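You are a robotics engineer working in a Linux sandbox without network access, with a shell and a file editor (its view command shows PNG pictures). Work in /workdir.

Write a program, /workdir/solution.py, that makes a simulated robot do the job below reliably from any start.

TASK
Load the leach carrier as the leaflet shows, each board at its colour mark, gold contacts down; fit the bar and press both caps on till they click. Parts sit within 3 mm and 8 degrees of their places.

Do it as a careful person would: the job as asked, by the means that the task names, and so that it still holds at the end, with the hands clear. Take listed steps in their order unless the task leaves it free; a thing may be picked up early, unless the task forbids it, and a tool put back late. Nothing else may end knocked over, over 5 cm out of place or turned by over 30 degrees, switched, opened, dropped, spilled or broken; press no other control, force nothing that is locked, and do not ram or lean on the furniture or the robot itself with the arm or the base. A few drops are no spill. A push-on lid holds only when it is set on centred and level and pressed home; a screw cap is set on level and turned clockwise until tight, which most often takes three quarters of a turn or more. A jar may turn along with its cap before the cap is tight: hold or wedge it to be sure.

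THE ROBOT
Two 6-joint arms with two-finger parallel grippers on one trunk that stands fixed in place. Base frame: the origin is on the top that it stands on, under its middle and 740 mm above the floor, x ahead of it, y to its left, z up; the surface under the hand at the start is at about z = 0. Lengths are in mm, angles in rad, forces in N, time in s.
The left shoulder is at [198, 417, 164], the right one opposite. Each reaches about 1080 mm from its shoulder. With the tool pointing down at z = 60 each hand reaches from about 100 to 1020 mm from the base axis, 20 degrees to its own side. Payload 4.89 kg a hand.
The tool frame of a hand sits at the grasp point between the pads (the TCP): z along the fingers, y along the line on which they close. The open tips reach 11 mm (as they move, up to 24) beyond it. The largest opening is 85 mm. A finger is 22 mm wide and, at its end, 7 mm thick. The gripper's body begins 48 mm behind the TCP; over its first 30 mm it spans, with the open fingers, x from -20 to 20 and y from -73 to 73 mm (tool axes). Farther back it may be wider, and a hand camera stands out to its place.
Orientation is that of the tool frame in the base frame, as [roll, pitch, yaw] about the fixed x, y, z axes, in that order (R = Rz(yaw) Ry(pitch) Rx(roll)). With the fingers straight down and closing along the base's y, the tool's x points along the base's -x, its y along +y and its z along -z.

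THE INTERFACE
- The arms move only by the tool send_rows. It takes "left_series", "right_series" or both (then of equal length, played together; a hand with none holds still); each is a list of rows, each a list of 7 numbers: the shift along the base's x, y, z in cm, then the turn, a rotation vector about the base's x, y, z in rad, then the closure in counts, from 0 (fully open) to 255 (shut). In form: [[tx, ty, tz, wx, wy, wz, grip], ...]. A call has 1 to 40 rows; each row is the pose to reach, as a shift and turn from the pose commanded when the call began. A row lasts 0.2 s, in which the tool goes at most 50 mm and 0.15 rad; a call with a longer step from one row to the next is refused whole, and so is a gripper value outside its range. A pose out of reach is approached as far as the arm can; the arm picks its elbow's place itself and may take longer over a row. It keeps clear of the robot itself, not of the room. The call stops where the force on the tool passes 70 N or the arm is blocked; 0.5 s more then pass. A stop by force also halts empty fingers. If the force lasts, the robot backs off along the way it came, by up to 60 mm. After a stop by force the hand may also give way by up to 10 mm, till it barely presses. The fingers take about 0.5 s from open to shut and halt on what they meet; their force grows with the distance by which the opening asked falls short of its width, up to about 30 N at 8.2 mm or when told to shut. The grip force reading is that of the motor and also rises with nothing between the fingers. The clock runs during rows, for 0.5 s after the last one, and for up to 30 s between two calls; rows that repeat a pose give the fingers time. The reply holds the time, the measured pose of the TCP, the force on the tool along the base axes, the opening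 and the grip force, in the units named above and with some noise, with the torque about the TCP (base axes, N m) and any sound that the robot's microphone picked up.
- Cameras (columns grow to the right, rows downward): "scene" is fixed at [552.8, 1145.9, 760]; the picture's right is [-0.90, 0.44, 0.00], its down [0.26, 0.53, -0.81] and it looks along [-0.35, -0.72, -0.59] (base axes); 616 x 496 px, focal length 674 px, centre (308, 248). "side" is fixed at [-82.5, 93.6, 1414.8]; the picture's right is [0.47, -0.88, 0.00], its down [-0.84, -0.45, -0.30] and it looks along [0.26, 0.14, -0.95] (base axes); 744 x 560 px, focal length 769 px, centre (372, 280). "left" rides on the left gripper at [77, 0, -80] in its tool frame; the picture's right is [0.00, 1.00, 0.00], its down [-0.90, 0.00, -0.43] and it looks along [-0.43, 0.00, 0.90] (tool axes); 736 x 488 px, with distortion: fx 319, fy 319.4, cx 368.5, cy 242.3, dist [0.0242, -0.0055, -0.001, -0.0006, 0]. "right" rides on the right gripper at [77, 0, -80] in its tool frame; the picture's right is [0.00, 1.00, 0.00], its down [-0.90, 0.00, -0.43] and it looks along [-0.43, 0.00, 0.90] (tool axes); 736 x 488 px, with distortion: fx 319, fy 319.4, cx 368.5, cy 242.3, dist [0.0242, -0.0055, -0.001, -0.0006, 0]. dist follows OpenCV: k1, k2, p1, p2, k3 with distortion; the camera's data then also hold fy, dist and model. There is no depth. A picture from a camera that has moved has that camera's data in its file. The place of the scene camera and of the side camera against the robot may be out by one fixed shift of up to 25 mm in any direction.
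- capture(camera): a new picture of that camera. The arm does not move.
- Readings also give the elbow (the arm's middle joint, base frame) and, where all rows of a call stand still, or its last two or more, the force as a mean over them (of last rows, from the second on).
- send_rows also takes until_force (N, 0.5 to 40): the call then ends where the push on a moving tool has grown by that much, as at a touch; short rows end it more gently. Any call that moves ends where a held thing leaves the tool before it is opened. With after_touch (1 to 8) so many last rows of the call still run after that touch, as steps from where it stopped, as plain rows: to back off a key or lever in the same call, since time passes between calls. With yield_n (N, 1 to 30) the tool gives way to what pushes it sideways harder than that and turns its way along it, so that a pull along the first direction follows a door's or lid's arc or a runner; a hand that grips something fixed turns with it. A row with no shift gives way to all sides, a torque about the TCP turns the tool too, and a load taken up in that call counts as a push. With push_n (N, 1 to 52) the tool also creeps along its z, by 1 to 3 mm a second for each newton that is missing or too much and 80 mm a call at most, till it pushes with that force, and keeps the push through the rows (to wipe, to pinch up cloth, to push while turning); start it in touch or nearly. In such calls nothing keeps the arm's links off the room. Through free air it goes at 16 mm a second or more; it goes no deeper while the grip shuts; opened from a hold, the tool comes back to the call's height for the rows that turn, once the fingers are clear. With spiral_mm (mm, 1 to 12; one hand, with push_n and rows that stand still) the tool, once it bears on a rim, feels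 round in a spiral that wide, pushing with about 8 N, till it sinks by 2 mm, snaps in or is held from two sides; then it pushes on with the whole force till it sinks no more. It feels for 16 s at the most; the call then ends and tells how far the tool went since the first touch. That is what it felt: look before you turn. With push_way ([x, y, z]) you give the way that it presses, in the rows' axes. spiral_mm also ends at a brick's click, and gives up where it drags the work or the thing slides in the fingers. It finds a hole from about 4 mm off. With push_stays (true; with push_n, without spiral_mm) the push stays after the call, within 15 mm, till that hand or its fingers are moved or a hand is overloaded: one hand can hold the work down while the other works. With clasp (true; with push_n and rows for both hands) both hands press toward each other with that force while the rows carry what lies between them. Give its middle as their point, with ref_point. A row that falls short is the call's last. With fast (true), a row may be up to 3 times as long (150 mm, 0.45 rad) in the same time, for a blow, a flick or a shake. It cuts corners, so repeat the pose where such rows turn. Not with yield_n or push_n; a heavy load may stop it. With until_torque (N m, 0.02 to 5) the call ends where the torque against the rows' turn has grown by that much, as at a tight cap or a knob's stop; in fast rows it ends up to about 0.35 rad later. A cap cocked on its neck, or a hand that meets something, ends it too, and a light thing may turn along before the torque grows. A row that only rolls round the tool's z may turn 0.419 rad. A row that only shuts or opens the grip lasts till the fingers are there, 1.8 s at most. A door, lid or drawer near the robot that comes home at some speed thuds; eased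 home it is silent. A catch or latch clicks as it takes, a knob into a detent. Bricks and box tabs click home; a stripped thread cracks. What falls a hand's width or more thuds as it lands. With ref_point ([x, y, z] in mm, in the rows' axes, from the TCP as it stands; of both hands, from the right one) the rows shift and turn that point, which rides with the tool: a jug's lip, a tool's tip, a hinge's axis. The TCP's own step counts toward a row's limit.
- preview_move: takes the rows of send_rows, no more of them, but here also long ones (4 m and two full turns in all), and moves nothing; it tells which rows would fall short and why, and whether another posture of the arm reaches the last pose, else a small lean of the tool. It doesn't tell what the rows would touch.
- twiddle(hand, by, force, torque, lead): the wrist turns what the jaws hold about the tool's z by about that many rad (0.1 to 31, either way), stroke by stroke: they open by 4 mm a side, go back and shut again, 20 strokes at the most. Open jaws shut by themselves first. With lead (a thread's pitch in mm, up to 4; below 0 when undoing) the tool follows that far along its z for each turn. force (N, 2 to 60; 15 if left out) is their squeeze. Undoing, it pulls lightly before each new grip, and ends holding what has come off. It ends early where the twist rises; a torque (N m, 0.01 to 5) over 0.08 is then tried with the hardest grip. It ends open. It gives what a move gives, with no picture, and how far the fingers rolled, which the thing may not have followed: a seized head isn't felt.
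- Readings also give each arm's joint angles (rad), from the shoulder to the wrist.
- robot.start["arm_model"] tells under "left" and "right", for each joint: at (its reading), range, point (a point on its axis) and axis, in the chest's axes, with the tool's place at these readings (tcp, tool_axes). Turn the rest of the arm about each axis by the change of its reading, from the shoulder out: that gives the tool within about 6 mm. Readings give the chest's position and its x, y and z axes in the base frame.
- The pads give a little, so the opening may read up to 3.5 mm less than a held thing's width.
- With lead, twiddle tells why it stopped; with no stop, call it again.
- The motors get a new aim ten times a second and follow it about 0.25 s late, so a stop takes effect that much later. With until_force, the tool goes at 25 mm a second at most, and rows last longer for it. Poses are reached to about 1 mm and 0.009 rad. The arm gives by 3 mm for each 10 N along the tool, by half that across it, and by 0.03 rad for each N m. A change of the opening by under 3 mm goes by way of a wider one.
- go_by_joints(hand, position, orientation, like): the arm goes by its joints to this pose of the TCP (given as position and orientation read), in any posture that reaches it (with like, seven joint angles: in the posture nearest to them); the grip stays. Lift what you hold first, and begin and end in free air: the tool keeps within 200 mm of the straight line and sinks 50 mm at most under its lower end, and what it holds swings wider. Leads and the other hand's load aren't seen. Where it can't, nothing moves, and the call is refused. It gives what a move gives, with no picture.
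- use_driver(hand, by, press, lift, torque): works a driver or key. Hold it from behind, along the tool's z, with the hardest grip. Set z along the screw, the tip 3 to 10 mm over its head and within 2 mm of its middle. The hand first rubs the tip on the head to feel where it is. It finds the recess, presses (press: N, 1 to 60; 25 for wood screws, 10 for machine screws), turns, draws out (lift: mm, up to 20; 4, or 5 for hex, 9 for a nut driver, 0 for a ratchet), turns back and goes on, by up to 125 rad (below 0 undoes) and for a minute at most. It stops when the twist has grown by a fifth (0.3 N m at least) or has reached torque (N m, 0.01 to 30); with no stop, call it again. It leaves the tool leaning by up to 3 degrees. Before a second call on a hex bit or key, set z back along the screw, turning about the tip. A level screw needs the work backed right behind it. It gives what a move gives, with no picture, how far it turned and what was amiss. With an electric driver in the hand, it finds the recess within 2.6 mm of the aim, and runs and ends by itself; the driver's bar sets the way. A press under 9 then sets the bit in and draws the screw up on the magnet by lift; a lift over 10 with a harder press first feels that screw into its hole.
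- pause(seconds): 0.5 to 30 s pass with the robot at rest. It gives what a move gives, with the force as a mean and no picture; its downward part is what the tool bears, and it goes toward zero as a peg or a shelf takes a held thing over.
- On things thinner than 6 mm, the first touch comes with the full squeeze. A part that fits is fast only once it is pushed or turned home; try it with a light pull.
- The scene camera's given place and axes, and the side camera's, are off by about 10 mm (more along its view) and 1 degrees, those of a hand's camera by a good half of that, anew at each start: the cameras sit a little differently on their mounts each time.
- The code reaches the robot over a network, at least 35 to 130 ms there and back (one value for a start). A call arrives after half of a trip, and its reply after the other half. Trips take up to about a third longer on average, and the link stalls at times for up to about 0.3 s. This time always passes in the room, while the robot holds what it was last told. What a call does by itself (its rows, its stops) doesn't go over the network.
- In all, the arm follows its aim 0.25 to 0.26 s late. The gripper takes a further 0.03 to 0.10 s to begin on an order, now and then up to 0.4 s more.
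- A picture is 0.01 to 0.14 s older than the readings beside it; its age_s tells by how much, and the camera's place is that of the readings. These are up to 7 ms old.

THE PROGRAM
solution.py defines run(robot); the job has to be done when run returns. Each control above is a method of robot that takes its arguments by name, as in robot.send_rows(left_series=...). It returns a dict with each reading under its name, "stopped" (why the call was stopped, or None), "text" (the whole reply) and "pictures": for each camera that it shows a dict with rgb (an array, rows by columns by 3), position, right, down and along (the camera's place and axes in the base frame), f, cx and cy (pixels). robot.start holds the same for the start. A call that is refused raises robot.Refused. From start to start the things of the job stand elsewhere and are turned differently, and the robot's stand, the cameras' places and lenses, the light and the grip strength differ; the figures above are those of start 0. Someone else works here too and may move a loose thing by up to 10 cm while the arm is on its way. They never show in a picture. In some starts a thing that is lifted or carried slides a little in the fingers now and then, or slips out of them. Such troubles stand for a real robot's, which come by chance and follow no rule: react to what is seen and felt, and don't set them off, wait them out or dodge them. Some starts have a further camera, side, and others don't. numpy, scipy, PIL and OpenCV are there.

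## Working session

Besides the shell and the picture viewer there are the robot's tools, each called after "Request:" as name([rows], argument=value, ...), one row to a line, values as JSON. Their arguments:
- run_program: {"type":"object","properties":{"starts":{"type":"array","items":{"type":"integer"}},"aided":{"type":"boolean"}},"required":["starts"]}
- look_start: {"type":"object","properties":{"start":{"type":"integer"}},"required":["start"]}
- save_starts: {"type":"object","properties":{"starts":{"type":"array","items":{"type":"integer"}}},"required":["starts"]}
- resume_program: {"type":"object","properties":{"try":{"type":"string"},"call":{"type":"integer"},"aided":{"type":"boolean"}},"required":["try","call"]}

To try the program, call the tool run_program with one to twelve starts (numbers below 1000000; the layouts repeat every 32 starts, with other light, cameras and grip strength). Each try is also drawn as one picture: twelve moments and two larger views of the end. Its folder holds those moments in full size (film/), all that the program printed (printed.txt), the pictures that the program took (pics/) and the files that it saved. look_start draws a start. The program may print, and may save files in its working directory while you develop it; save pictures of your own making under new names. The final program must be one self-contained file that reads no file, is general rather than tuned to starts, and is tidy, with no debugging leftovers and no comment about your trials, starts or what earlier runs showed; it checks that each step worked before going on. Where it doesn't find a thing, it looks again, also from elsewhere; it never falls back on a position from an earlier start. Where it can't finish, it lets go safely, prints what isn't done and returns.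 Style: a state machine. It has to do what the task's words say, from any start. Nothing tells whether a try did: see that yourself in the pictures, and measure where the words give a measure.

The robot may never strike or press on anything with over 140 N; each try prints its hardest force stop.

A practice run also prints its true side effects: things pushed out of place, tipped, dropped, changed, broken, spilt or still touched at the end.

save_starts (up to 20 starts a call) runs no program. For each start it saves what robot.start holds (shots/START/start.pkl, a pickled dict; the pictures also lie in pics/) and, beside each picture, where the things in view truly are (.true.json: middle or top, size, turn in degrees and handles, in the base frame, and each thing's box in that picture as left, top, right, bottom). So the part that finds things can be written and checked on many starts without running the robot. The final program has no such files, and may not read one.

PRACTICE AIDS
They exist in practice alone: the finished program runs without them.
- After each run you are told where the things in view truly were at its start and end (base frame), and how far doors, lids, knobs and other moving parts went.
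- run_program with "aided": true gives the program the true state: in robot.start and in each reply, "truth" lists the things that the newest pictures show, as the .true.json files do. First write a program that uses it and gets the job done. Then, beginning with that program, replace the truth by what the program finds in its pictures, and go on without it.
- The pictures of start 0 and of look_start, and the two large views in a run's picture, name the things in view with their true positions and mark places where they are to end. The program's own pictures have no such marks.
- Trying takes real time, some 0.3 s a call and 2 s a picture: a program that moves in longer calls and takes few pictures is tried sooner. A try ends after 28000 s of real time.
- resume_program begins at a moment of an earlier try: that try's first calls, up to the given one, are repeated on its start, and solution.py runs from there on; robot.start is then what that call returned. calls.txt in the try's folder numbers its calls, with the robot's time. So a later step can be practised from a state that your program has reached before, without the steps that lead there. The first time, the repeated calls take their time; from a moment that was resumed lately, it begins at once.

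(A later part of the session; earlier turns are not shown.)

```bash
cd /workdir && cut -c9-100 runs/016_start1/log.txt | sed -n '3,50p;63,74p' | tr -s ' '
```

```text
plain 0 0 [-0.3 0. -0.1] [0. 0. 0.] [0 0 0 0 0 0 0]
plain 0 1 [-0.7 0. -1.1] [0. 0. 0.] [0 2 0 2 4 0 0]
plain 0 2 [ 0. -0.9 -1.2] [0. 0. 0.] [-2 0 0 4 4 0 -3]
plain 0 3 [-0.3 -0.9 -1.2] [0. 0. 0.] [-2 0 0 4 4 0 -3]
plain 0 4 [-0.6 -0.9 -1.2] [0. 0. 0.] [-2 0 0 4 4 0 -3]
plain 0 5 [-0.9 -0.9 -1.2] [0. 0. 0.] [-2 0 0 4 4 0 -3]
plain 0 6 [-0.3 -0.7 -1. ] [0. 0. 0.] [-2 4 0 0 2 0 -3]
plain 0 7 [-0.6 -0.7 -1. ] [0. 0. 0.] [-2 2 0 0 2 0 -3]
plain 0 8 [-0.9 -0.7 -1. ] [0. 0. 0.] [-2 2 0 0 2 0 -3]
plain 0 9 [-0.1 -0.8 -1.2] [0. 0. 0.] [-4 4 0 0 2 0 -5]
plain 0 10 [-0.4 -0.7 -1.2] [0. 0. 0.] [-4 4 0 0 2 0 -5]
plain 0 11 [-0.7 -0.7 -1.2] [0. 0. 0.] [-4 4 0 0 2 0 -5]
plain 2 0 [ 0.8 0.1 -0.2] [0. 0. 0.] [-1 1 0 0 3 0 0]
plain 2 1 [ 0.7 0.9 -0.5] [0. 0. 0.] [ 0 5 0 -1 5 0 0]
plain 2 2 [ 0.7 1. -0.3] [0. 0. 0.] [0 7 0 0 9 0 0]
plain 2 3 [ 0.6 1.1 -0.6] [0. 0. 0.] [ 0 8 0 0 10 0 0]
plain 2 4 [ 0.5 1. -0.7] [0. 0. 0.] [ 0 10 0 2 12 0 0]
plain 2 5 [ 0.3 0. -0.5] [0. 0. 0.] [-1 8 0 6 16 0 0]
plain 2 6 [ 0.3 -0.1 -0.7] [0. 0. 0.] [-1 10 0 7 19 0 0]
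plain 2 7 [ 0.5 0. -0.3] [0. 0. 0.] [-1 12 0 7 21 0 0]
plain 2 8 [ 0.4 0. -0.8] [0. 0. 0.] [-1 14 0 9 24 0 0]
plain 2 9 [ 0.4 -0.1 -0.6] [0. 0. 0.] [-1 15 0 11 26 0 0]
plain 2 10 [ 0.4 -0.1 -0.7] [0. 0. 0.] [ 0 17 0 11 30 0 0]
plain 2 11 [ 0.5 0.1 -0.9] [0. 0. 0.] [ 0 19 0 13 31 0 0]
yield 0 0 [-0.3 0. 0.2] [0. 0. 0.] [0 0 0 0 0 0 0]
yield 0 1 [-0.6 0. 0.1] [0. 0. 0.] [0 0 0 0 0 0 0]
yield 0 2 [-0. -0.1 0.1] [0. 0. 0.] [-1 0 0 -2 0 0 -2]
yield 0 3 [-0.4 -0.1 0.1] [0. 0. 0.] [-1 0 0 -2 0 0 -2]
yield 0 4 [-0.7 -0.1 0.1] [0. 0. 0.] [-1 0 0 -2 0 0 -2]
yield 0 5 [-0. -0.5 0. ] [0. 0. 0.] [-3 0 0 -2 0 0 -3]
yield 0 6 [-0.3 -0.5 0. ] [0. 0. 0.] [-3 0 0 -2 0 0 -3]
yield 0 7 [-0.6 -0.5 0. ] [0. 0. 0.] [-3 0 0 -2 0 0 -3]
yield 0 8 [ 0.2 -0.6 -0.1] [0. 0. 0.] [-5 2 0 -4 0 0 -5]
yield 0 9 [-0.1 -0.5 -0.1] [0. 0. 0.] [-5 2 0 -4 0 0 -5]
yield 0 10 [-0.5 -0.5 -0.1] [0. 0. 0.] [-5 2 0 -4 0 0 -5]
yield 0 11 [-0.7 -0.5 -0.1] [0. 0. 0.] [-5 2 0 -4 0 0 -5]
yield 2 0 [ 0.6 -0.1 0.4] [0. 0. 0.] [0 1 0 0 2 0 0]
yield 2 1 [0.6 0. 0.6] [0. 0. 0.] [0 1 0 2 4 0 0]
yield 2 2 [ 0.2 -0.1 0.5] [0. 0. 0.] [0 3 0 2 6 0 0]
yield 2 3 [0.2 0. 0.6] [0. 0. 0.] [0 5 0 4 9 0 0]
yield 2 4 [0.3 0.2 0.4] [0. 0. 0.] [ 0 6 0 5 11 0 0]
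yield 2 5 [0.3 0.1 0.5] [0. 0. 0.] [ 0 8 0 5 14 0 0]
yield 2 6 [0.4 0.1 0.3] [0. 0. 0.] [ 0 10 0 7 16 0 0]
yield 2 7 [0.2 0. 0.3] [0. 0. 0.] [ 0 12 0 7 20 0 0]
yield 2 8 [0. 0.1 0.2] [0. 0. 0.] [ 0 12 0 9 21 0 0]
yield 2 9 [0.1 0. 0. ] [0. 0. 0.] [ 0 13 0 11 23 0 0]
yield 2 10 [ 0.1 -0.1 0.2] [0. 0. 0.] [ 0 15 0 11 27 0 0]
yield 2 11 [0.1 0. 0.1] [0. 0. 0.] [ 0 17 0 12 30 0 0]
until 2 0 [0. 0.2 0. ] [0. 0. 0.] [0 2 0 2 3 0 0]
until 2 1 [0.1 0.2 1.1] [0. 0. 0.] [0 2 0 2 3 0 0]
until 2 2 [-1. 0.5 0.7] [0. 0. 0.] [2 4 0 4 7 0 1]
until 2 3 [-0.3 0.5 0.2] [0. 0. 0.] [ 2 7 0 4 10 0 0]
until 2 4 [-0.5 0.4 0. ] [0. 0. 0.] [ 2 9 0 6 12 0 0]
until 2 5 [-0.5 0.4 -0.1] [0. 0. 0.] [ 2 11 0 6 15 0 0]
until 2 6 [-0.6 -0.5 0.3] [0. 0. 0.] [ 0 9 0 11 19 0 0]
until 2 7 [-0.7 -0.6 -0.3] [0. 0. 0.] [ 0 13 0 11 20 0 0]
until 2 8 [-0.4 0.3 0.9] [0. 0. 0.] [ 2 14 0 7 20 0 0]
until 2 9 [-0.5 0.5 0.5] [0. 0. 0.] [ 2 14 0 9 22 0 0]
until 2 10 [-0.5 0.3 0.6] [0. 0. 0.] [ 2 16 0 11 26 0 0]
until 2 11 [-0.8 0.3 0.6] [0. 0. 0.] [ 2 18 0 11 27 0 0]
```

```bash
cd /workdir && ls -la . src runs && wc -l src/*.py
```

```text
.:
total 260
drwxr-xr-x  8 agent agent  4096 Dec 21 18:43 .
drwxr-xr-x 22 root  root   4096 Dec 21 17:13 ..
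-rw-r--r--  1 agent agent  3919 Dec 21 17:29 ba.py
-rw-r--r--  1 agent agent   465 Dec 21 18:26 build.py
-rw-r--r--  1 agent agent  3662 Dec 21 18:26 dev_tail.py
-rw-r--r--  1 agent agent  2257 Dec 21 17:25 devlib.py
-rw-r--r--  1 agent agent  1185 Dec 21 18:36 e1.py
-rw-r--r--  1 agent agent   615 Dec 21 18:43 e2.py
-rw-r--r--  1 agent agent  1749 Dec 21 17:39 exp.py
-rw-r--r--  1 agent agent  1083 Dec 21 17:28 geo.py
-rw-r--r--  1 agent agent  1063 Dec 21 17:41 meas.py
-rw-r--r--  1 agent agent   444 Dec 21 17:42 meas2.py
-rw-r--r--  1 agent agent   435 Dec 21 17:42 meas3.py
-rw-r--r--  1 agent agent   704 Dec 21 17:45 meas4.py
-rw-r--r--  1 agent agent   415 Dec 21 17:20 mont.py
-rw-r--r--  1 agent agent   793 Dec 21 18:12 off.py
drwxr-xr-x  2 agent agent  4096 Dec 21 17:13 pics
drwxr-xr-x 16 agent agent  4096 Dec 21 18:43 runs
drwxr-xr-x 34 agent agent  4096 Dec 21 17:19 shots
-rw-r--r--  1 agent agent   362 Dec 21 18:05 show.py
-rw-r--r--  1 agent agent 60176 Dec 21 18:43 solution.py
drwxr-xr-x  2 agent agent  4096 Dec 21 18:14 src
drwxr-xr-x  3 agent agent  4096 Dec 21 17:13 start0
-rw-r--r--  1 agent agent   717 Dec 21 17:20 survey.py
-rw-r--r--  1 agent agent   976 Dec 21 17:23 survey2.py
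-rw-r--r--  1 agent agent  1021 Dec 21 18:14 t1.py
-rw-r--r--  1 agent agent  2201 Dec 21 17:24 top.py
-rw-r--r--  1 agent agent 79400 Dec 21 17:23 truths.json
drwxr-xr-x  2 agent agent  4096 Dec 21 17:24 v
-rw-r--r--  1 agent agent   501 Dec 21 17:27 vw.py
-rw-r--r--  1 agent agent   272 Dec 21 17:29 x1.npy

runs:
total 64
drwxr-xr-x 16 agent agent 4096 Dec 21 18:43 .
drwxr-xr-x  8 agent agent 4096 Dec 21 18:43 ..
drwxr-xr-x  4 agent agent 4096 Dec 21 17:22 003_start1
drwxr-xr-x  3 agent agent 4096 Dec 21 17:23 004_start5
drwxr-xr-x  4 agent agent 4096 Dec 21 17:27 005_start1
drwxr-xr-x  4 agent agent 4096 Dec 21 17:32 006_start1
drwxr-xr-x  4 agent agent 4096 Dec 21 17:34 007_start1
drwxr-xr-x  4 agent agent 4096 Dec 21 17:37 008_start1
drwxr-xr-x  4 agent agent 4096 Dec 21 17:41 009_start1
drwxr-xr-x  4 agent agent 4096 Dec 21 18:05 010_start1
drwxr-xr-x  4 agent agent 4096 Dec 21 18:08 011_start1
drwxr-xr-x  4 agent agent 4096 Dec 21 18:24 012_start1
drwxr-xr-x  4 agent agent 4096 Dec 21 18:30 013_start1
drwxr-xr-x  4 agent agent 4096 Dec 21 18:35 014_start1
drwxr-xr-x  4 agent agent 4096 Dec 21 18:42 015_start1
drwxr-xr-x  4 agent agent 4096 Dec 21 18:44 016_start1

src:
total 76
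drwxr-xr-x 2 agent agent  4096 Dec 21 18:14 .
drwxr-xr-x 8 agent agent  4096 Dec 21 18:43 ..
-rw-r--r-- 1 agent agent  6650 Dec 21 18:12 p1_geometry.py
-rw-r--r-- 1 agent agent 17325 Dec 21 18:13 p2_vision.py
-rw-r--r-- 1 agent agent 10725 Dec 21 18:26 p3_parts.py
-rw-r--r-- 1 agent agent  8200 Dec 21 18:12 p4_hand.py
-rw-r--r-- 1 agent agent 12998 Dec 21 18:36 p5_job.py
  219 src/p1_geometry.py
  335 src/p2_vision.py
  209 src/p3_parts.py
  181 src/p4_hand.py
  285 src/p5_job.py
 1229 total
```

```bash
cd /workdir && cat src/p1_geometry.py src/p2_vision.py
```

```text
"""Loads the leach carrier: dividers, boards, clamp bar and caps, in the leaflet's order.

Everything is found with the two hand cameras, which are first calibrated on the carrier.
Lengths are in mm and angles in rad; a pose is a 4 x 4 matrix in the base frame.
"""
import itertools
from dataclasses import dataclass, field
from enum import Enum, auto

import cv2
import numpy as np
from scipy.optimize import least_squares
from scipy.spatial.transform import Rotation

# The carrier and the racks are trays with like slots. A tray's x runs across its slots and its y
# along them; the carrier's x points to its red end.
TRAY_TOP = 17.0
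TRAY_HALF_WIDTH = 74.9
SLOT_HALF_MOUTH = 3.35
STOP_TOP = 14.0
SLOT_FLOOR = 8.0
CARRIER_PITCH = 20.0
CARRIER_HALF_LENGTH = 141.0
RACK_PITCH = 22.0
POST_X = 128.0
POST_SHOULDER = 39.0
PIN_TOP = 58.0

# A board's frame lies in the middle of its top edge, with x along it and y toward its chips.
BOARD_HEIGHT = 30.0
BOARD_TOP = SLOT_FLOOR + BOARD_HEIGHT
BOARD_LENGTH = {"yellow": 140.0, "green": 133.35, "blue": 67.6, "red": 133.35}
HALF_SLOT_Y = 35.9
LOADING_ORDER = ("yellow", "green", "blue", "red")
SLOT_COLOURS = 3 * ["green"] + ["yellow"] + 3 * ["blue"] + ["yellow"] + 3 * ["red"]

BAR_HALF_LENGTH = 142.5
BAR_HALF_WIDTH = 15.0
BAR_THICKNESS = 8.0
BAR_HOLE_RADIUS = 4.8
HANDLE_TOP = 48.0
HANDLE_WIDTH = 12.0
CAP_RADIUS = 11.0
CAP_HEIGHT = 16.0

# The robot.
ARM_BASE = {"left": np.array([60.0, 420.0]), "right": np.array([60.0, -420.0])}
MAST = np.array([0.0, 0.0])
SHOULDER_HEIGHT = 164.0
WRIST_OFFSET = 127.0
WRIST_LENGTH = 242.0
CAMERA_LEAN = 0.445
FULL_GAP = 85.0
BENCH_GREY = np.array([108.0, 111.0, 115.0])
BENCH_MIDDLE = np.array([270.0, 130.0, 0.0])
WORK_AREA = ((20.0, 620.0), (-400.0, 660.0))


class Trouble(Exception):
    """A step did not work out."""


def pose(x=0.0, y=0.0, z=0.0, yaw=0.0, pitch=0.0, roll=0.0):
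    result = np.eye(4)
    result[:3, :3] = Rotation.from_euler("xyz", [roll, pitch, yaw]).as_matrix()
    result[:3, 3] = x, y, z
    return result


def twist(vector):
    """The pose for a rotation vector followed by a shift."""
    result = np.eye(4)
    result[:3, :3] = Rotation.from_rotvec(vector[:3]).as_matrix()
    result[:3, 3] = vector[3:]
    return result


def shifted(frame, shift):
    result = frame.copy()
    result[:3, 3] += shift
    return result


def raised(frame, height):
    return shifted(frame, (0.0, 0.0, height))


def inverse(frame):
    return np.linalg.inv(frame)


def apply(frame, points):
    return np.asarray(points, float) @ frame[:3, :3].T + frame[:3, 3]


def turn_between(start, end):
    return Rotation.from_matrix(end[:3, :3] @ start[:3, :3].T).as_rotvec()


def heading(frame):
    """The yaw of a frame, read from its y axis."""
    return np.arctan2(-frame[0, 1], frame[1, 1])


def wrap(angle):
    return (angle + np.pi) % (2 * np.pi) - np.pi


def distance(a, b):
    return float(np.linalg.norm(np.asarray(a)[:2] - np.asarray(b)[:2]))


def lattice(xs, ys, zs):
    """All points with these coordinates, as an n x 3 array."""
    return np.stack(np.meshgrid(xs, ys, zs, indexing="ij"), -1).reshape(-1, 3).astype(float)


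def circle(count):
    angles = np.arange(count) * 2 * np.pi / count
    return np.stack([np.cos(angles), np.sin(angles), np.zeros(count)], 1)


FINGERS_DOWN = pose(yaw=np.pi, roll=np.pi)
HALF_TURN = pose(yaw=np.pi)
CAMERA_ON_TOOL = pose(77.0, 0.0, -80.0, pitch=-CAMERA_LEAN) @ pose(yaw=np.pi / 2)


def tool_pose(x, y, z, yaw=0.0, pitch=0.0):
    """A tool pointing down, its camera behind it as seen along yaw."""
    return pose(x, y, z, yaw, pitch) @ FINGERS_DOWN


def tip_reach(gap):
    """How far the fingertips stand beyond the TCP at this opening."""
    return 24.0 - 13.0 * (max(gap, 0.0) / FULL_GAP) ** 2.5


@dataclass(eq=False)
class Berth:
    """The room for one board in a tray."""
    tray: "Tray"
    x: float
    y: float
    colour: str
    chips: int = 1
    filled: bool = False

    @property
    def length(self):
        return BOARD_LENGTH[self.colour]

    @property
    def frame(self):
        return self.tray.frame @ pose(self.x, self.y, BOARD_TOP, -self.chips * np.pi / 2)


@dataclass(eq=False)
class Tray:
    frame: np.ndarray
    slots: int
    is_carrier: bool = False
    berths: list = field(default_factory=list)
    bar_fitted: bool = False

    @property
    def slot_xs(self):
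        pitch = CARRIER_PITCH if self.is_carrier else RACK_PITCH
        return (np.arange(self.slots) - (self.slots - 1) / 2) * pitch

    @property
    def half_length(self):
        return CARRIER_HALF_LENGTH if self.is_carrier else self.slots * RACK_PITCH / 2

    @property
    def centre(self):
        return self.frame[:3, 3]

    @property
    def corners(self):
        return apply(self.frame, lattice([-self.half_length, self.half_length],
                                         [-TRAY_HALF_WIDTH, TRAY_HALF_WIDTH], [TRAY_TOP]))

    def covers(self, points, margin=0.0):
        local = np.abs(apply(inverse(self.frame), points))
        return (local[..., 0] < self.half_length + margin) & (local[..., 1] < TRAY_HALF_WIDTH + margin)

    def blocks(self):
        """What stands on the tray, as boxes (lowest corner, highest corner) in its frame."""
        boxes = [((b.x - 2.0, b.y - b.length / 2 - 1, TRAY_TOP), (b.x + 2.0, b.y + b.length / 2 + 1, BOARD_TOP + 1))
                 for b in self.berths if b.filled]
        if self.is_carrier:
            boxes += [((x - 12, -12, TRAY_TOP), (x + 12, 12, PIN_TOP + 6)) for x in (-POST_X, POST_X)]
        if self.bar_fitted:
            boxes += [((-145, -17, POST_SHOULDER), (145, 17, POST_SHOULDER + BAR_THICKNESS)),
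                      ((-57, -8, POST_SHOULDER), (57, 8, POST_SHOULDER + HANDLE_TOP))]
        return boxes

    def in_sight(self, eye, points):
        """Which points nothing on the tray hides from the eye, all in the tray's frame."""
        clear = np.ones(len(points), bool)
        rays = eye - points
        rays[np.abs(rays) < 1e-6] = 1e-6
        for low, high in self.blocks():
            a, b = (np.array(low) - points) / rays, (np.array(high) - points) / rays
            enter, leave = np.minimum(a, b).max(1), np.maximum(a, b).min(1)
            clear &= (enter > leave) | (leave <= 0)
        return clear


def berths_of(tray, x, colour):
    ys = (-HALF_SLOT_Y, HALF_SLOT_Y) if colour == "blue" else (0.0,)
    return [Berth(tray, x, y, colour) for y in ys]


def new_carrier(frame):
    carrier = Tray(frame, len(SLOT_COLOURS), is_carrier=True)
    for x, colour in zip(carrier.slot_xs, SLOT_COLOURS):
        carrier.berths += berths_of(carrier, x, colour)
    return carrier


# ---------------------------------------------------------------------------------------------
# Cameras and edge fitting

class Camera:
    """A hand camera at one place. mount is its measured error against the nominal mounting."""

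    def __init__(self, lens, tool, gap, mount=None):
        self.lens, self.tool, self.gap = lens, tool, gap
        self.margin = 10.0 if mount is None else 3.0
        self.remount(np.zeros(6) if mount is None else mount)

    def remount(self, mount):
        self.frame = self.tool @ CAMERA_ON_TOOL @ twist(mount)
        self.eye = self.frame[:3, 3]

    def project(self, points):
        local = (np.asarray(points, float) - self.eye) @ self.frame[:3, :3]
        depth = np.maximum(local[..., 2], 1e-3)
        x, y = np.clip(local[..., 0] / depth, -2, 2), np.clip(local[..., 1] / depth, -2, 2)
        k1, k2, p1, p2, k3 = self.lens.get("dist", np.zeros(5))
        r2 = x * x + y * y
        gain = 1 + r2 * (k1 + r2 * (k2 + r2 * k3))
        x, y = x * gain + 2 * p1 * x * y + p2 * (r2 + 2 * x * x), y * gain + p1 * (r2 + 2 * y * y) + 2 * p2 * x * y
        return np.stack([self.lens["cx"] + self.lens["f"] * x,
                         self.lens["cy"] + self.lens.get("fy", self.lens["f"]) * y], -1)

    def frames(self, points, border=6.0):
        """Which points fall within the picture."""
        pixels = self.project(points)
        size = np.array(self.lens["rgb"].shape[1::-1])
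        return np.all((pixels > border) & (pixels < size - 1 - border), -1)

    def shows(self, points, border=6.0):
        """Which points fall within the picture and are not behind the gripper."""
        to_tool = inverse(self.tool)
        eye, local = apply(to_tool, self.eye), apply(to_tool, points)
        tip, half, m = tip_reach(self.gap), self.gap / 2, self.margin
        seen = self.frames(points, border)
        for x in (13.0, 0.0, -13.0):
            share = (eye[0] - x) / np.maximum(eye[0] - local[..., 0], 1e-3)
            y = np.abs(eye[1] + share * (local[..., 1] - eye[1]))
            z = eye[2] + share * (local[..., 2] - eye[2])
            finger = (z < tip + m) & (y > half - m) & (y < half + 14 + m)
            linkage = (z < tip - 34 + m) & (y < half + 55 + m) & (y > half - 25 - m)
            seen &= (share > 1) | ~(finger | linkage | (z < -44 + m))
        return seen


class View(Camera):
    """A picture from a hand camera."""

    def __init__(self, picture, gap, mount=None, gains=1.0):
        nominal = np.eye(4)
        nominal[:3, :3] = Rotation.from_matrix(np.stack([picture[k] for k in ("right", "down", "along")], 1)).as_matrix()
        nominal[:3, 3] = picture["position"]
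        super().__init__(picture, nominal @ inverse(CAMERA_ON_TOOL), gap, mount)
        self.rgb = np.asarray(picture["rgb"], np.float32) * gains
        self.grey = self.rgb[..., :2].mean(2)

    def sample(self, points, image=None):
        return read_pixels(self.rgb if image is None else image, self.project(points))


def read_pixels(image, pixels):
    """The image's values at an array of pixel places (n x 2 or n x m x 2)."""
    grid = pixels.astype(np.float32).reshape(pixels.shape[0], -1, 2)
    values = cv2.remap(image, grid, None, cv2.INTER_CUBIC, borderMode=cv2.BORDER_REPLICATE)
    return values.reshape(pixels.shape[:-1] + image.shape[2:])


def unit(vectors):
    return vectors / np.maximum(np.linalg.norm(vectors, axis=-1, keepdims=True), 1e-9)


def colour_masks(rgb):
    """For each colour of the job, which of these values have it."""
    hsv = cv2.cvtColor(np.clip(rgb, 0, 255).astype(np.float32).reshape(-1, 1, 3), cv2.COLOR_RGB2HSV)
    hue, saturation, value = (hsv[..., k].reshape(rgb.shape[:-1]) for k in range(3))
    vivid = (saturation > 0.42) & (saturation * value > 14)
    return {"yellow": vivid & (hue > 34) & (hue < 62) & (saturation > 0.55),
            "green": vivid & (hue > 95) & (hue < 175),
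            "blue": vivid & (hue > 205) & (hue < 260),
            "red": vivid & ((hue > 340) | (hue < 22)),
            "orange": vivid & (hue > 6) & (hue < 32) & (saturation > 0.55)}


@dataclass
class Edges:
    """Points on a thing's level edges, with normals toward the brighter side and a kind each."""
    points: np.ndarray
    normals: np.ndarray
    kinds: np.ndarray

    @staticmethod
    def join(parts):
        """parts holds (points, normal or normals, kind)."""
        return Edges(np.concatenate([p for p, _, _ in parts]),
                     np.concatenate([np.broadcast_to(np.asarray(n, float), p.shape) for p, n, _ in parts]),
                     np.concatenate([np.full(len(p), kind) for p, _, kind in parts]))

    def __getitem__(self, chosen):
        return Edges(self.points[chosen], self.normals[chosen], self.kinds[chosen])


class Trace:
    """Where a view shows the edges that lie within reach (mm) of their expected places."""

    def __init__(self, view, frame, edges, reach):
        self.view = view
        edges = edges[view.shows(apply(frame, edges.points))]
        self.expected = edges.kinds
        self.edges, self.pixels, self.across, self.scale = edges, np.zeros((0, 2)), np.zeros((0, 2)), np.zeros(0)
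        if len(edges.kinds):
            self._search(frame, reach)

    def _search(self, frame, reach):
        view, edges = self.view, self.edges
        pixels = view.project(apply(frame, edges.points))
        along = unit(view.project(apply(frame, edges.points + np.cross(edges.normals, (0, 0, 1.0)))) - pixels)
        across = along[:, ::-1] * (-1, 1)
        scale = np.sum(across * (view.project(apply(frame, edges.points + edges.normals)) - pixels), 1)
        across, scale = across * np.sign(scale)[:, None], np.abs(scale)
        limit = np.clip(reach * scale, 2.0, 45.0)
        offsets = np.arange(-limit.max() - 1, limit.max() + 1.01, 0.25)
        lines = pixels[:, None] + offsets[None, :, None] * across[:, None]
        profile = np.mean([read_pixels(view.grey, lines + k * along[:, None]) for k in (-1.2, 0, 1.2)], 0)
        slope, offsets = profile[:, 6:] - profile[:, :-6], offsets[3:-3]
        inner = np.where(np.abs(offsets[1:-1]) <= limit[:, None], slope[:, 1:-1], 0)
        peaks = (inner >= slope[:, :-2]) & (inner > slope[:, 2:]) & (inner > 0.3 * inner.max(1, keepdims=True))
        # A slot's mouth is the outermost of the steps that lead down into the slot.
        outermost = peaks.shape[1] - np.argmax(peaks[:, ::-1], 1)
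        best = np.where(edges.kinds == "slot", outermost, np.argmax(inner * peaks, 1) + 1)
        rows = np.arange(len(best))
        a, b, c = slope[rows, best - 1], slope[rows, best], slope[rows, best + 1]
        offset = offsets[best] + 0.25 * np.clip((a - c) / np.minimum(2 * (a - 2 * b + c), -1e-6), -1, 1)
        found = peaks.any(1) & (b > 2.0 + 0.035 * np.abs(profile).max(1))
        self.edges, self.across, self.scale = edges[found], across[found], scale[found]
        self.pixels = (pixels + offset[:, None] * across)[found]

    def errors(self, frame):
        """How far (mm) each found edge lies from where this frame puts it."""
        return np.sum((self.view.project(apply(frame, self.edges.points)) - self.pixels) * self.across, 1) / self.scale

    def support(self, frame, kind, tolerance=0.8):
        """The number of points of this kind that agree with the frame, and their share."""
        agree = np.abs(self.errors(frame)) < np.maximum(tolerance, 0.8 / self.scale)
        count = int(np.sum(agree & (self.edges.kinds == kind)))
        return count, count / max(np.sum(self.expected == kind), 1)


def slid(frame, step):
    """The frame moved within its own xy plane; the turn is given as mm at 100 mm."""
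    return frame @ pose(step[0], step[1], 0.0, step[2] / 100)


def fit_flat(trace, frame, softness):
    """The frame, slid and turned to match the trace best."""
    def errors(step):
        return np.r_[trace.errors(slid(frame, step)), 0.02 * step]
    return slid(frame, least_squares(errors, np.zeros(3), loss="cauchy", f_scale=softness).x)


def fit_mount(traces, frame, mount, softness):
    """The flat frame and the camera's mounting error that match the traces best."""
    def errors(x):
        for trace in traces:
            trace.view.remount(x[3:] * scales)
        return np.concatenate([t.errors(slid(frame, x[:3])) for t in traces] + [0.02 * x[3:]])
    scales = np.array([0.002, 0.002, 0.002, 1.0, 1.0, 1.0])
    best = least_squares(errors, np.r_[np.zeros(3), mount / scales], loss="cauchy", f_scale=softness).x
    errors(best)
    return slid(frame, best[:3]), best[3:] * scales


class TopView:
    """A view redrawn as seen from above on the level z: rows run along x and columns along y."""

    def __init__(self, view, z, area=WORK_AREA, step=2.0):
        xs, ys = np.arange(*area[0], step), np.arange(*area[1], step)
        self.step = step
        self.points = lattice(xs, ys, [z]).reshape(len(xs), len(ys), 3)
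        self.valid = view.shows(self.points, 2.0)
        for spot, radius in ((ARM_BASE["left"], 85), (ARM_BASE["right"], 85), (MAST, 55)):
            self.valid &= ~self.near(spot, radius)
        pixels_per_step = step * view.lens["f"] / (view.eye[2] - z)
        smooth = cv2.GaussianBlur(view.rgb, (0, 0), max(0.4 * pixels_per_step, 0.3))
        self.rgb = np.clip(view.sample(self.points, smooth), 0, 255)

    def near(self, point, radius):
        return np.linalg.norm(self.points[..., :2] - point[:2], axis=-1) < radius

    def against_bench(self, level):
        """The logarithm of a level against that of the bench, which fills much of any view."""
        level = np.log(level + 10)
        return level - (np.median(level[self.valid]) if self.valid.any() else 0.0)

    def paleness(self):
        return np.clip(self.against_bench(self.rgb[..., :2].mean(2)) / 0.3, 0, 1)

    def darkness(self):
        return np.clip(-self.against_bench(self.rgb.min(2)) / 0.9, 0, 1)

    def best_box(self, contrast, half_size, allowed):
        """The box around an allowed middle in which contrast stands out most on all sides: (score, frame)."""
        side = int(np.hypot(*self.valid.shape))
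        length, width = (int(round(2 * h / self.step)) for h in half_size)
        rim = int(round(12 / self.step))
        layers = np.dstack([self.valid, contrast * self.valid, allowed]).astype(np.float32)

        def attempt(angle):
            warp = cv2.getRotationMatrix2D((self.valid.shape[1] / 2, self.valid.shape[0] / 2), np.degrees(angle), 1)
            warp[:, 2] += (side - np.array(self.valid.shape[::-1])) / 2
            turned = cv2.warpAffine(layers, warp, (side, side))
            body = cv2.blur(turned[..., :2], (width, length))
            inside = body[..., 1] / np.maximum(body[..., 0], 1e-3)
            flanks = []
            for axis, size, span in ((0, (width, rim), length), (1, (rim, length), width)):
                strip = cv2.blur(turned[..., :2], size)
                level = np.where(strip[..., 0] > 0.15, strip[..., 1] / np.maximum(strip[..., 0], 1e-3), np.nan)
                for sign in (-1, 1):
                    flanks.append(np.nan_to_num(inside - np.roll(level, sign * (span + rim + 2) // 2, axis), nan=0.2))
            score = np.min(flanks, 0) + np.mean(flanks, 0)
            score[(body[..., 0] < 0.6) | (turned[..., 2] < 0.5)] = -9
            _, value, _, spot = cv2.minMaxLoc(score)
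            column, row = cv2.invertAffineTransform(warp) @ (spot[0] - 0.5 * (1 - width % 2),
                                                             spot[1] - 0.5 * (1 - length % 2), 1)
            x, y = self.points[0, 0, :2] + self.step * np.array([row, column])
            return value, angle, pose(x, y, 0.0, -angle)

        rough = max((attempt(a) for a in np.radians(np.arange(0, 180, 6))), key=lambda r: r[0])
        score, _, frame = max((attempt(rough[1] + a) for a in np.radians([-3, -1.5, 0, 1.5, 3])), key=lambda r: r[0])
        return score, frame


def around(point, radius):
    return (point[0] - radius, point[0] + radius), (point[1] - radius, point[1] + radius)


# ---------------------------------------------------------------------------------------------
# The carrier

def carrier_edges(carrier, frame, view, with_slots):
    """The edges of the carrier that the view can show if the carrier lies at this frame."""
    xs, ys = np.arange(-136.0, 137.0, 4.0), np.arange(-68.0, 69.0, 4.0)
    parts = []
    for s in (-1, 1):
        parts.append((lattice(xs, [s * TRAY_HALF_WIDTH], [TRAY_TOP]), (0, -s, 0), "rail"))
        parts.append((lattice([s * CARRIER_HALF_LENGTH], ys, [TRAY_TOP]), (-s, 0, 0), "end"))
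        if with_slots:
            mouths = lattice(carrier.slot_xs + s * SLOT_HALF_MOUTH, np.linspace(-62, 62, 16), [TRAY_TOP])
            parts.append((mouths, (s, 0, 0), "slot"))
    edges = Edges.join(parts)
    return edges[carrier.in_sight(apply(inverse(frame), view.eye), edges.points)]


def carrier_is_confirmed(trace, frame):
    """Whether the edges agree with the frame, also at an end, which a shift by one slot would not."""
    rails, ends, slots = (trace.support(frame, kind) for kind in ("rail", "end", "slot"))
    across = (slots[0] >= 30 and slots[1] > 0.5) or (ends[0] >= 12 and ends[1] > 0.6)
    return rails[0] >= 8 and rails[1] > 0.5 and across and (ends[1] > 0.4 or np.sum(trace.expected == "end") < 10)


def fit_carrier(view, carrier, guess, reach=6.0):
    """The carrier's exact frame near the guess, or None if the view doesn't show it there."""
    frame = guess
    for span, with_slots, softness in ((reach, False, 1.5), (reach / 2, False, 0.7), (2.5, True, 0.5), (1.5, True, 0.25)):
        trace = Trace(view, frame, carrier_edges(carrier, frame, view, with_slots), span)
        frame = fit_flat(trace, frame, softness)
    trace_log("fit", np.round(frame[:2, 3], 2), round(np.degrees(heading(frame)), 2), [(k, n, round(s, 2)) for k in ("rail", "end", "slot") for n, s in [trace.support(frame, k)]])  #DBG
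    near = distance(frame[:3, 3], guess[:3, 3]) < reach + 4
    return frame if near and carrier_is_confirmed(trace, frame) else None


def turned_like(frame, other):
    """The frame, turned by half a turn if that brings it nearer to the other."""
    return frame if frame[:3, 0] @ other[:3, 0] >= 0 else frame @ HALF_TURN


def spot_carrier(view, carrier, point, radius):
    """A rough frame for the carrier, its middle within radius of the point; or None."""
    top = TopView(view, TRAY_TOP, around(point, radius + 180), 3.0)
    score, frame = top.best_box(top.paleness(), (CARRIER_HALF_LENGTH, TRAY_HALF_WIDTH), top.near(point, radius))
    trace_log("spot", round(score, 2), np.round(frame[:2, 3], 1), round(np.degrees(heading(frame)), 1))  #DBG
    return turned_like(frame, carrier.frame) if score > 0.4 else None


def mark_evidence(view, carrier):
    """Above zero if the marks on a side face show red toward the carrier's x, below zero if green."""
    eye = apply(inverse(carrier.frame), view.eye)
    if abs(eye[1]) < TRAY_HALF_WIDTH + 0.1 * eye[2]:
        return 0.0
    evidence = 0.0
    for x, colour in zip(carrier.slot_xs, SLOT_COLOURS):
        points = apply(carrier.frame, lattice(x + np.arange(-5.0, 6.0), [np.sign(eye[1]) * TRAY_HALF_WIDTH],
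                                              np.arange(4.0, 14.0)))
        if colour in ("red", "green") and view.shows(points).all():
            masks = colour_masks(view.sample(points))
            evidence += np.sign(x) * (masks["red"].mean() - masks["green"].mean())
    return evidence


def calibrate(views, carrier):
    """The camera's mounting error and the carrier's frame from several views of it, or None."""
    def refine(group, frame, mount, stages):
        for span, with_slots, softness in stages:
            traces = [Trace(view, frame, carrier_edges(carrier, frame, view, with_slots), span) for view in group]
            frame, mount = fit_mount(traces, frame, mount, softness)
        return [trace for trace in traces if carrier_is_confirmed(trace, frame)], frame, mount

    close = [(5, False, 1.0), (2.5, True, 0.5), (1.5, True, 0.3)]
    found = []
    for view in views:
        rough = spot_carrier(view, carrier, carrier.centre, 45)
        if rough is not None:
            found += refine([view], rough, np.zeros(6), [(15, False, 2.5)] + close)[0]
    if not found:
        return None
    frame, mount = carrier.frame, np.zeros(6)
    for softness in (20.0, 3.0, 0.5):
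        frame, mount = fit_mount(found, frame, mount, softness)
    for view in views:
        view.remount(mount)
    confirmed, frame, mount = refine(views, frame, mount, [(8, False, 1.0)] + close)
    trace_log("calibrated", len(found), len(confirmed), np.round(mount, 4).tolist(), np.round(frame[:2, 3], 2), round(np.degrees(heading(frame)), 2), [round(np.median(np.abs(t.errors(frame))), 2) for t in confirmed])  #DBG
    return (mount, frame) if len(confirmed) >= 3 else None


def white_balance(views, carrier):
    """Gains for the three channels that give the bench round the carrier its usual grey."""
    ring = apply(carrier.frame, lattice(np.arange(-200.0, 201, 8), np.arange(-140.0, 141, 8), [0.0]))
    ring = ring[~carrier.covers(ring, 15.0)]
    values = np.concatenate([view.sample(ring[view.shows(ring)]) for view in views])
    return (BENCH_GREY / np.median(values, 0)).astype(np.float32)
```

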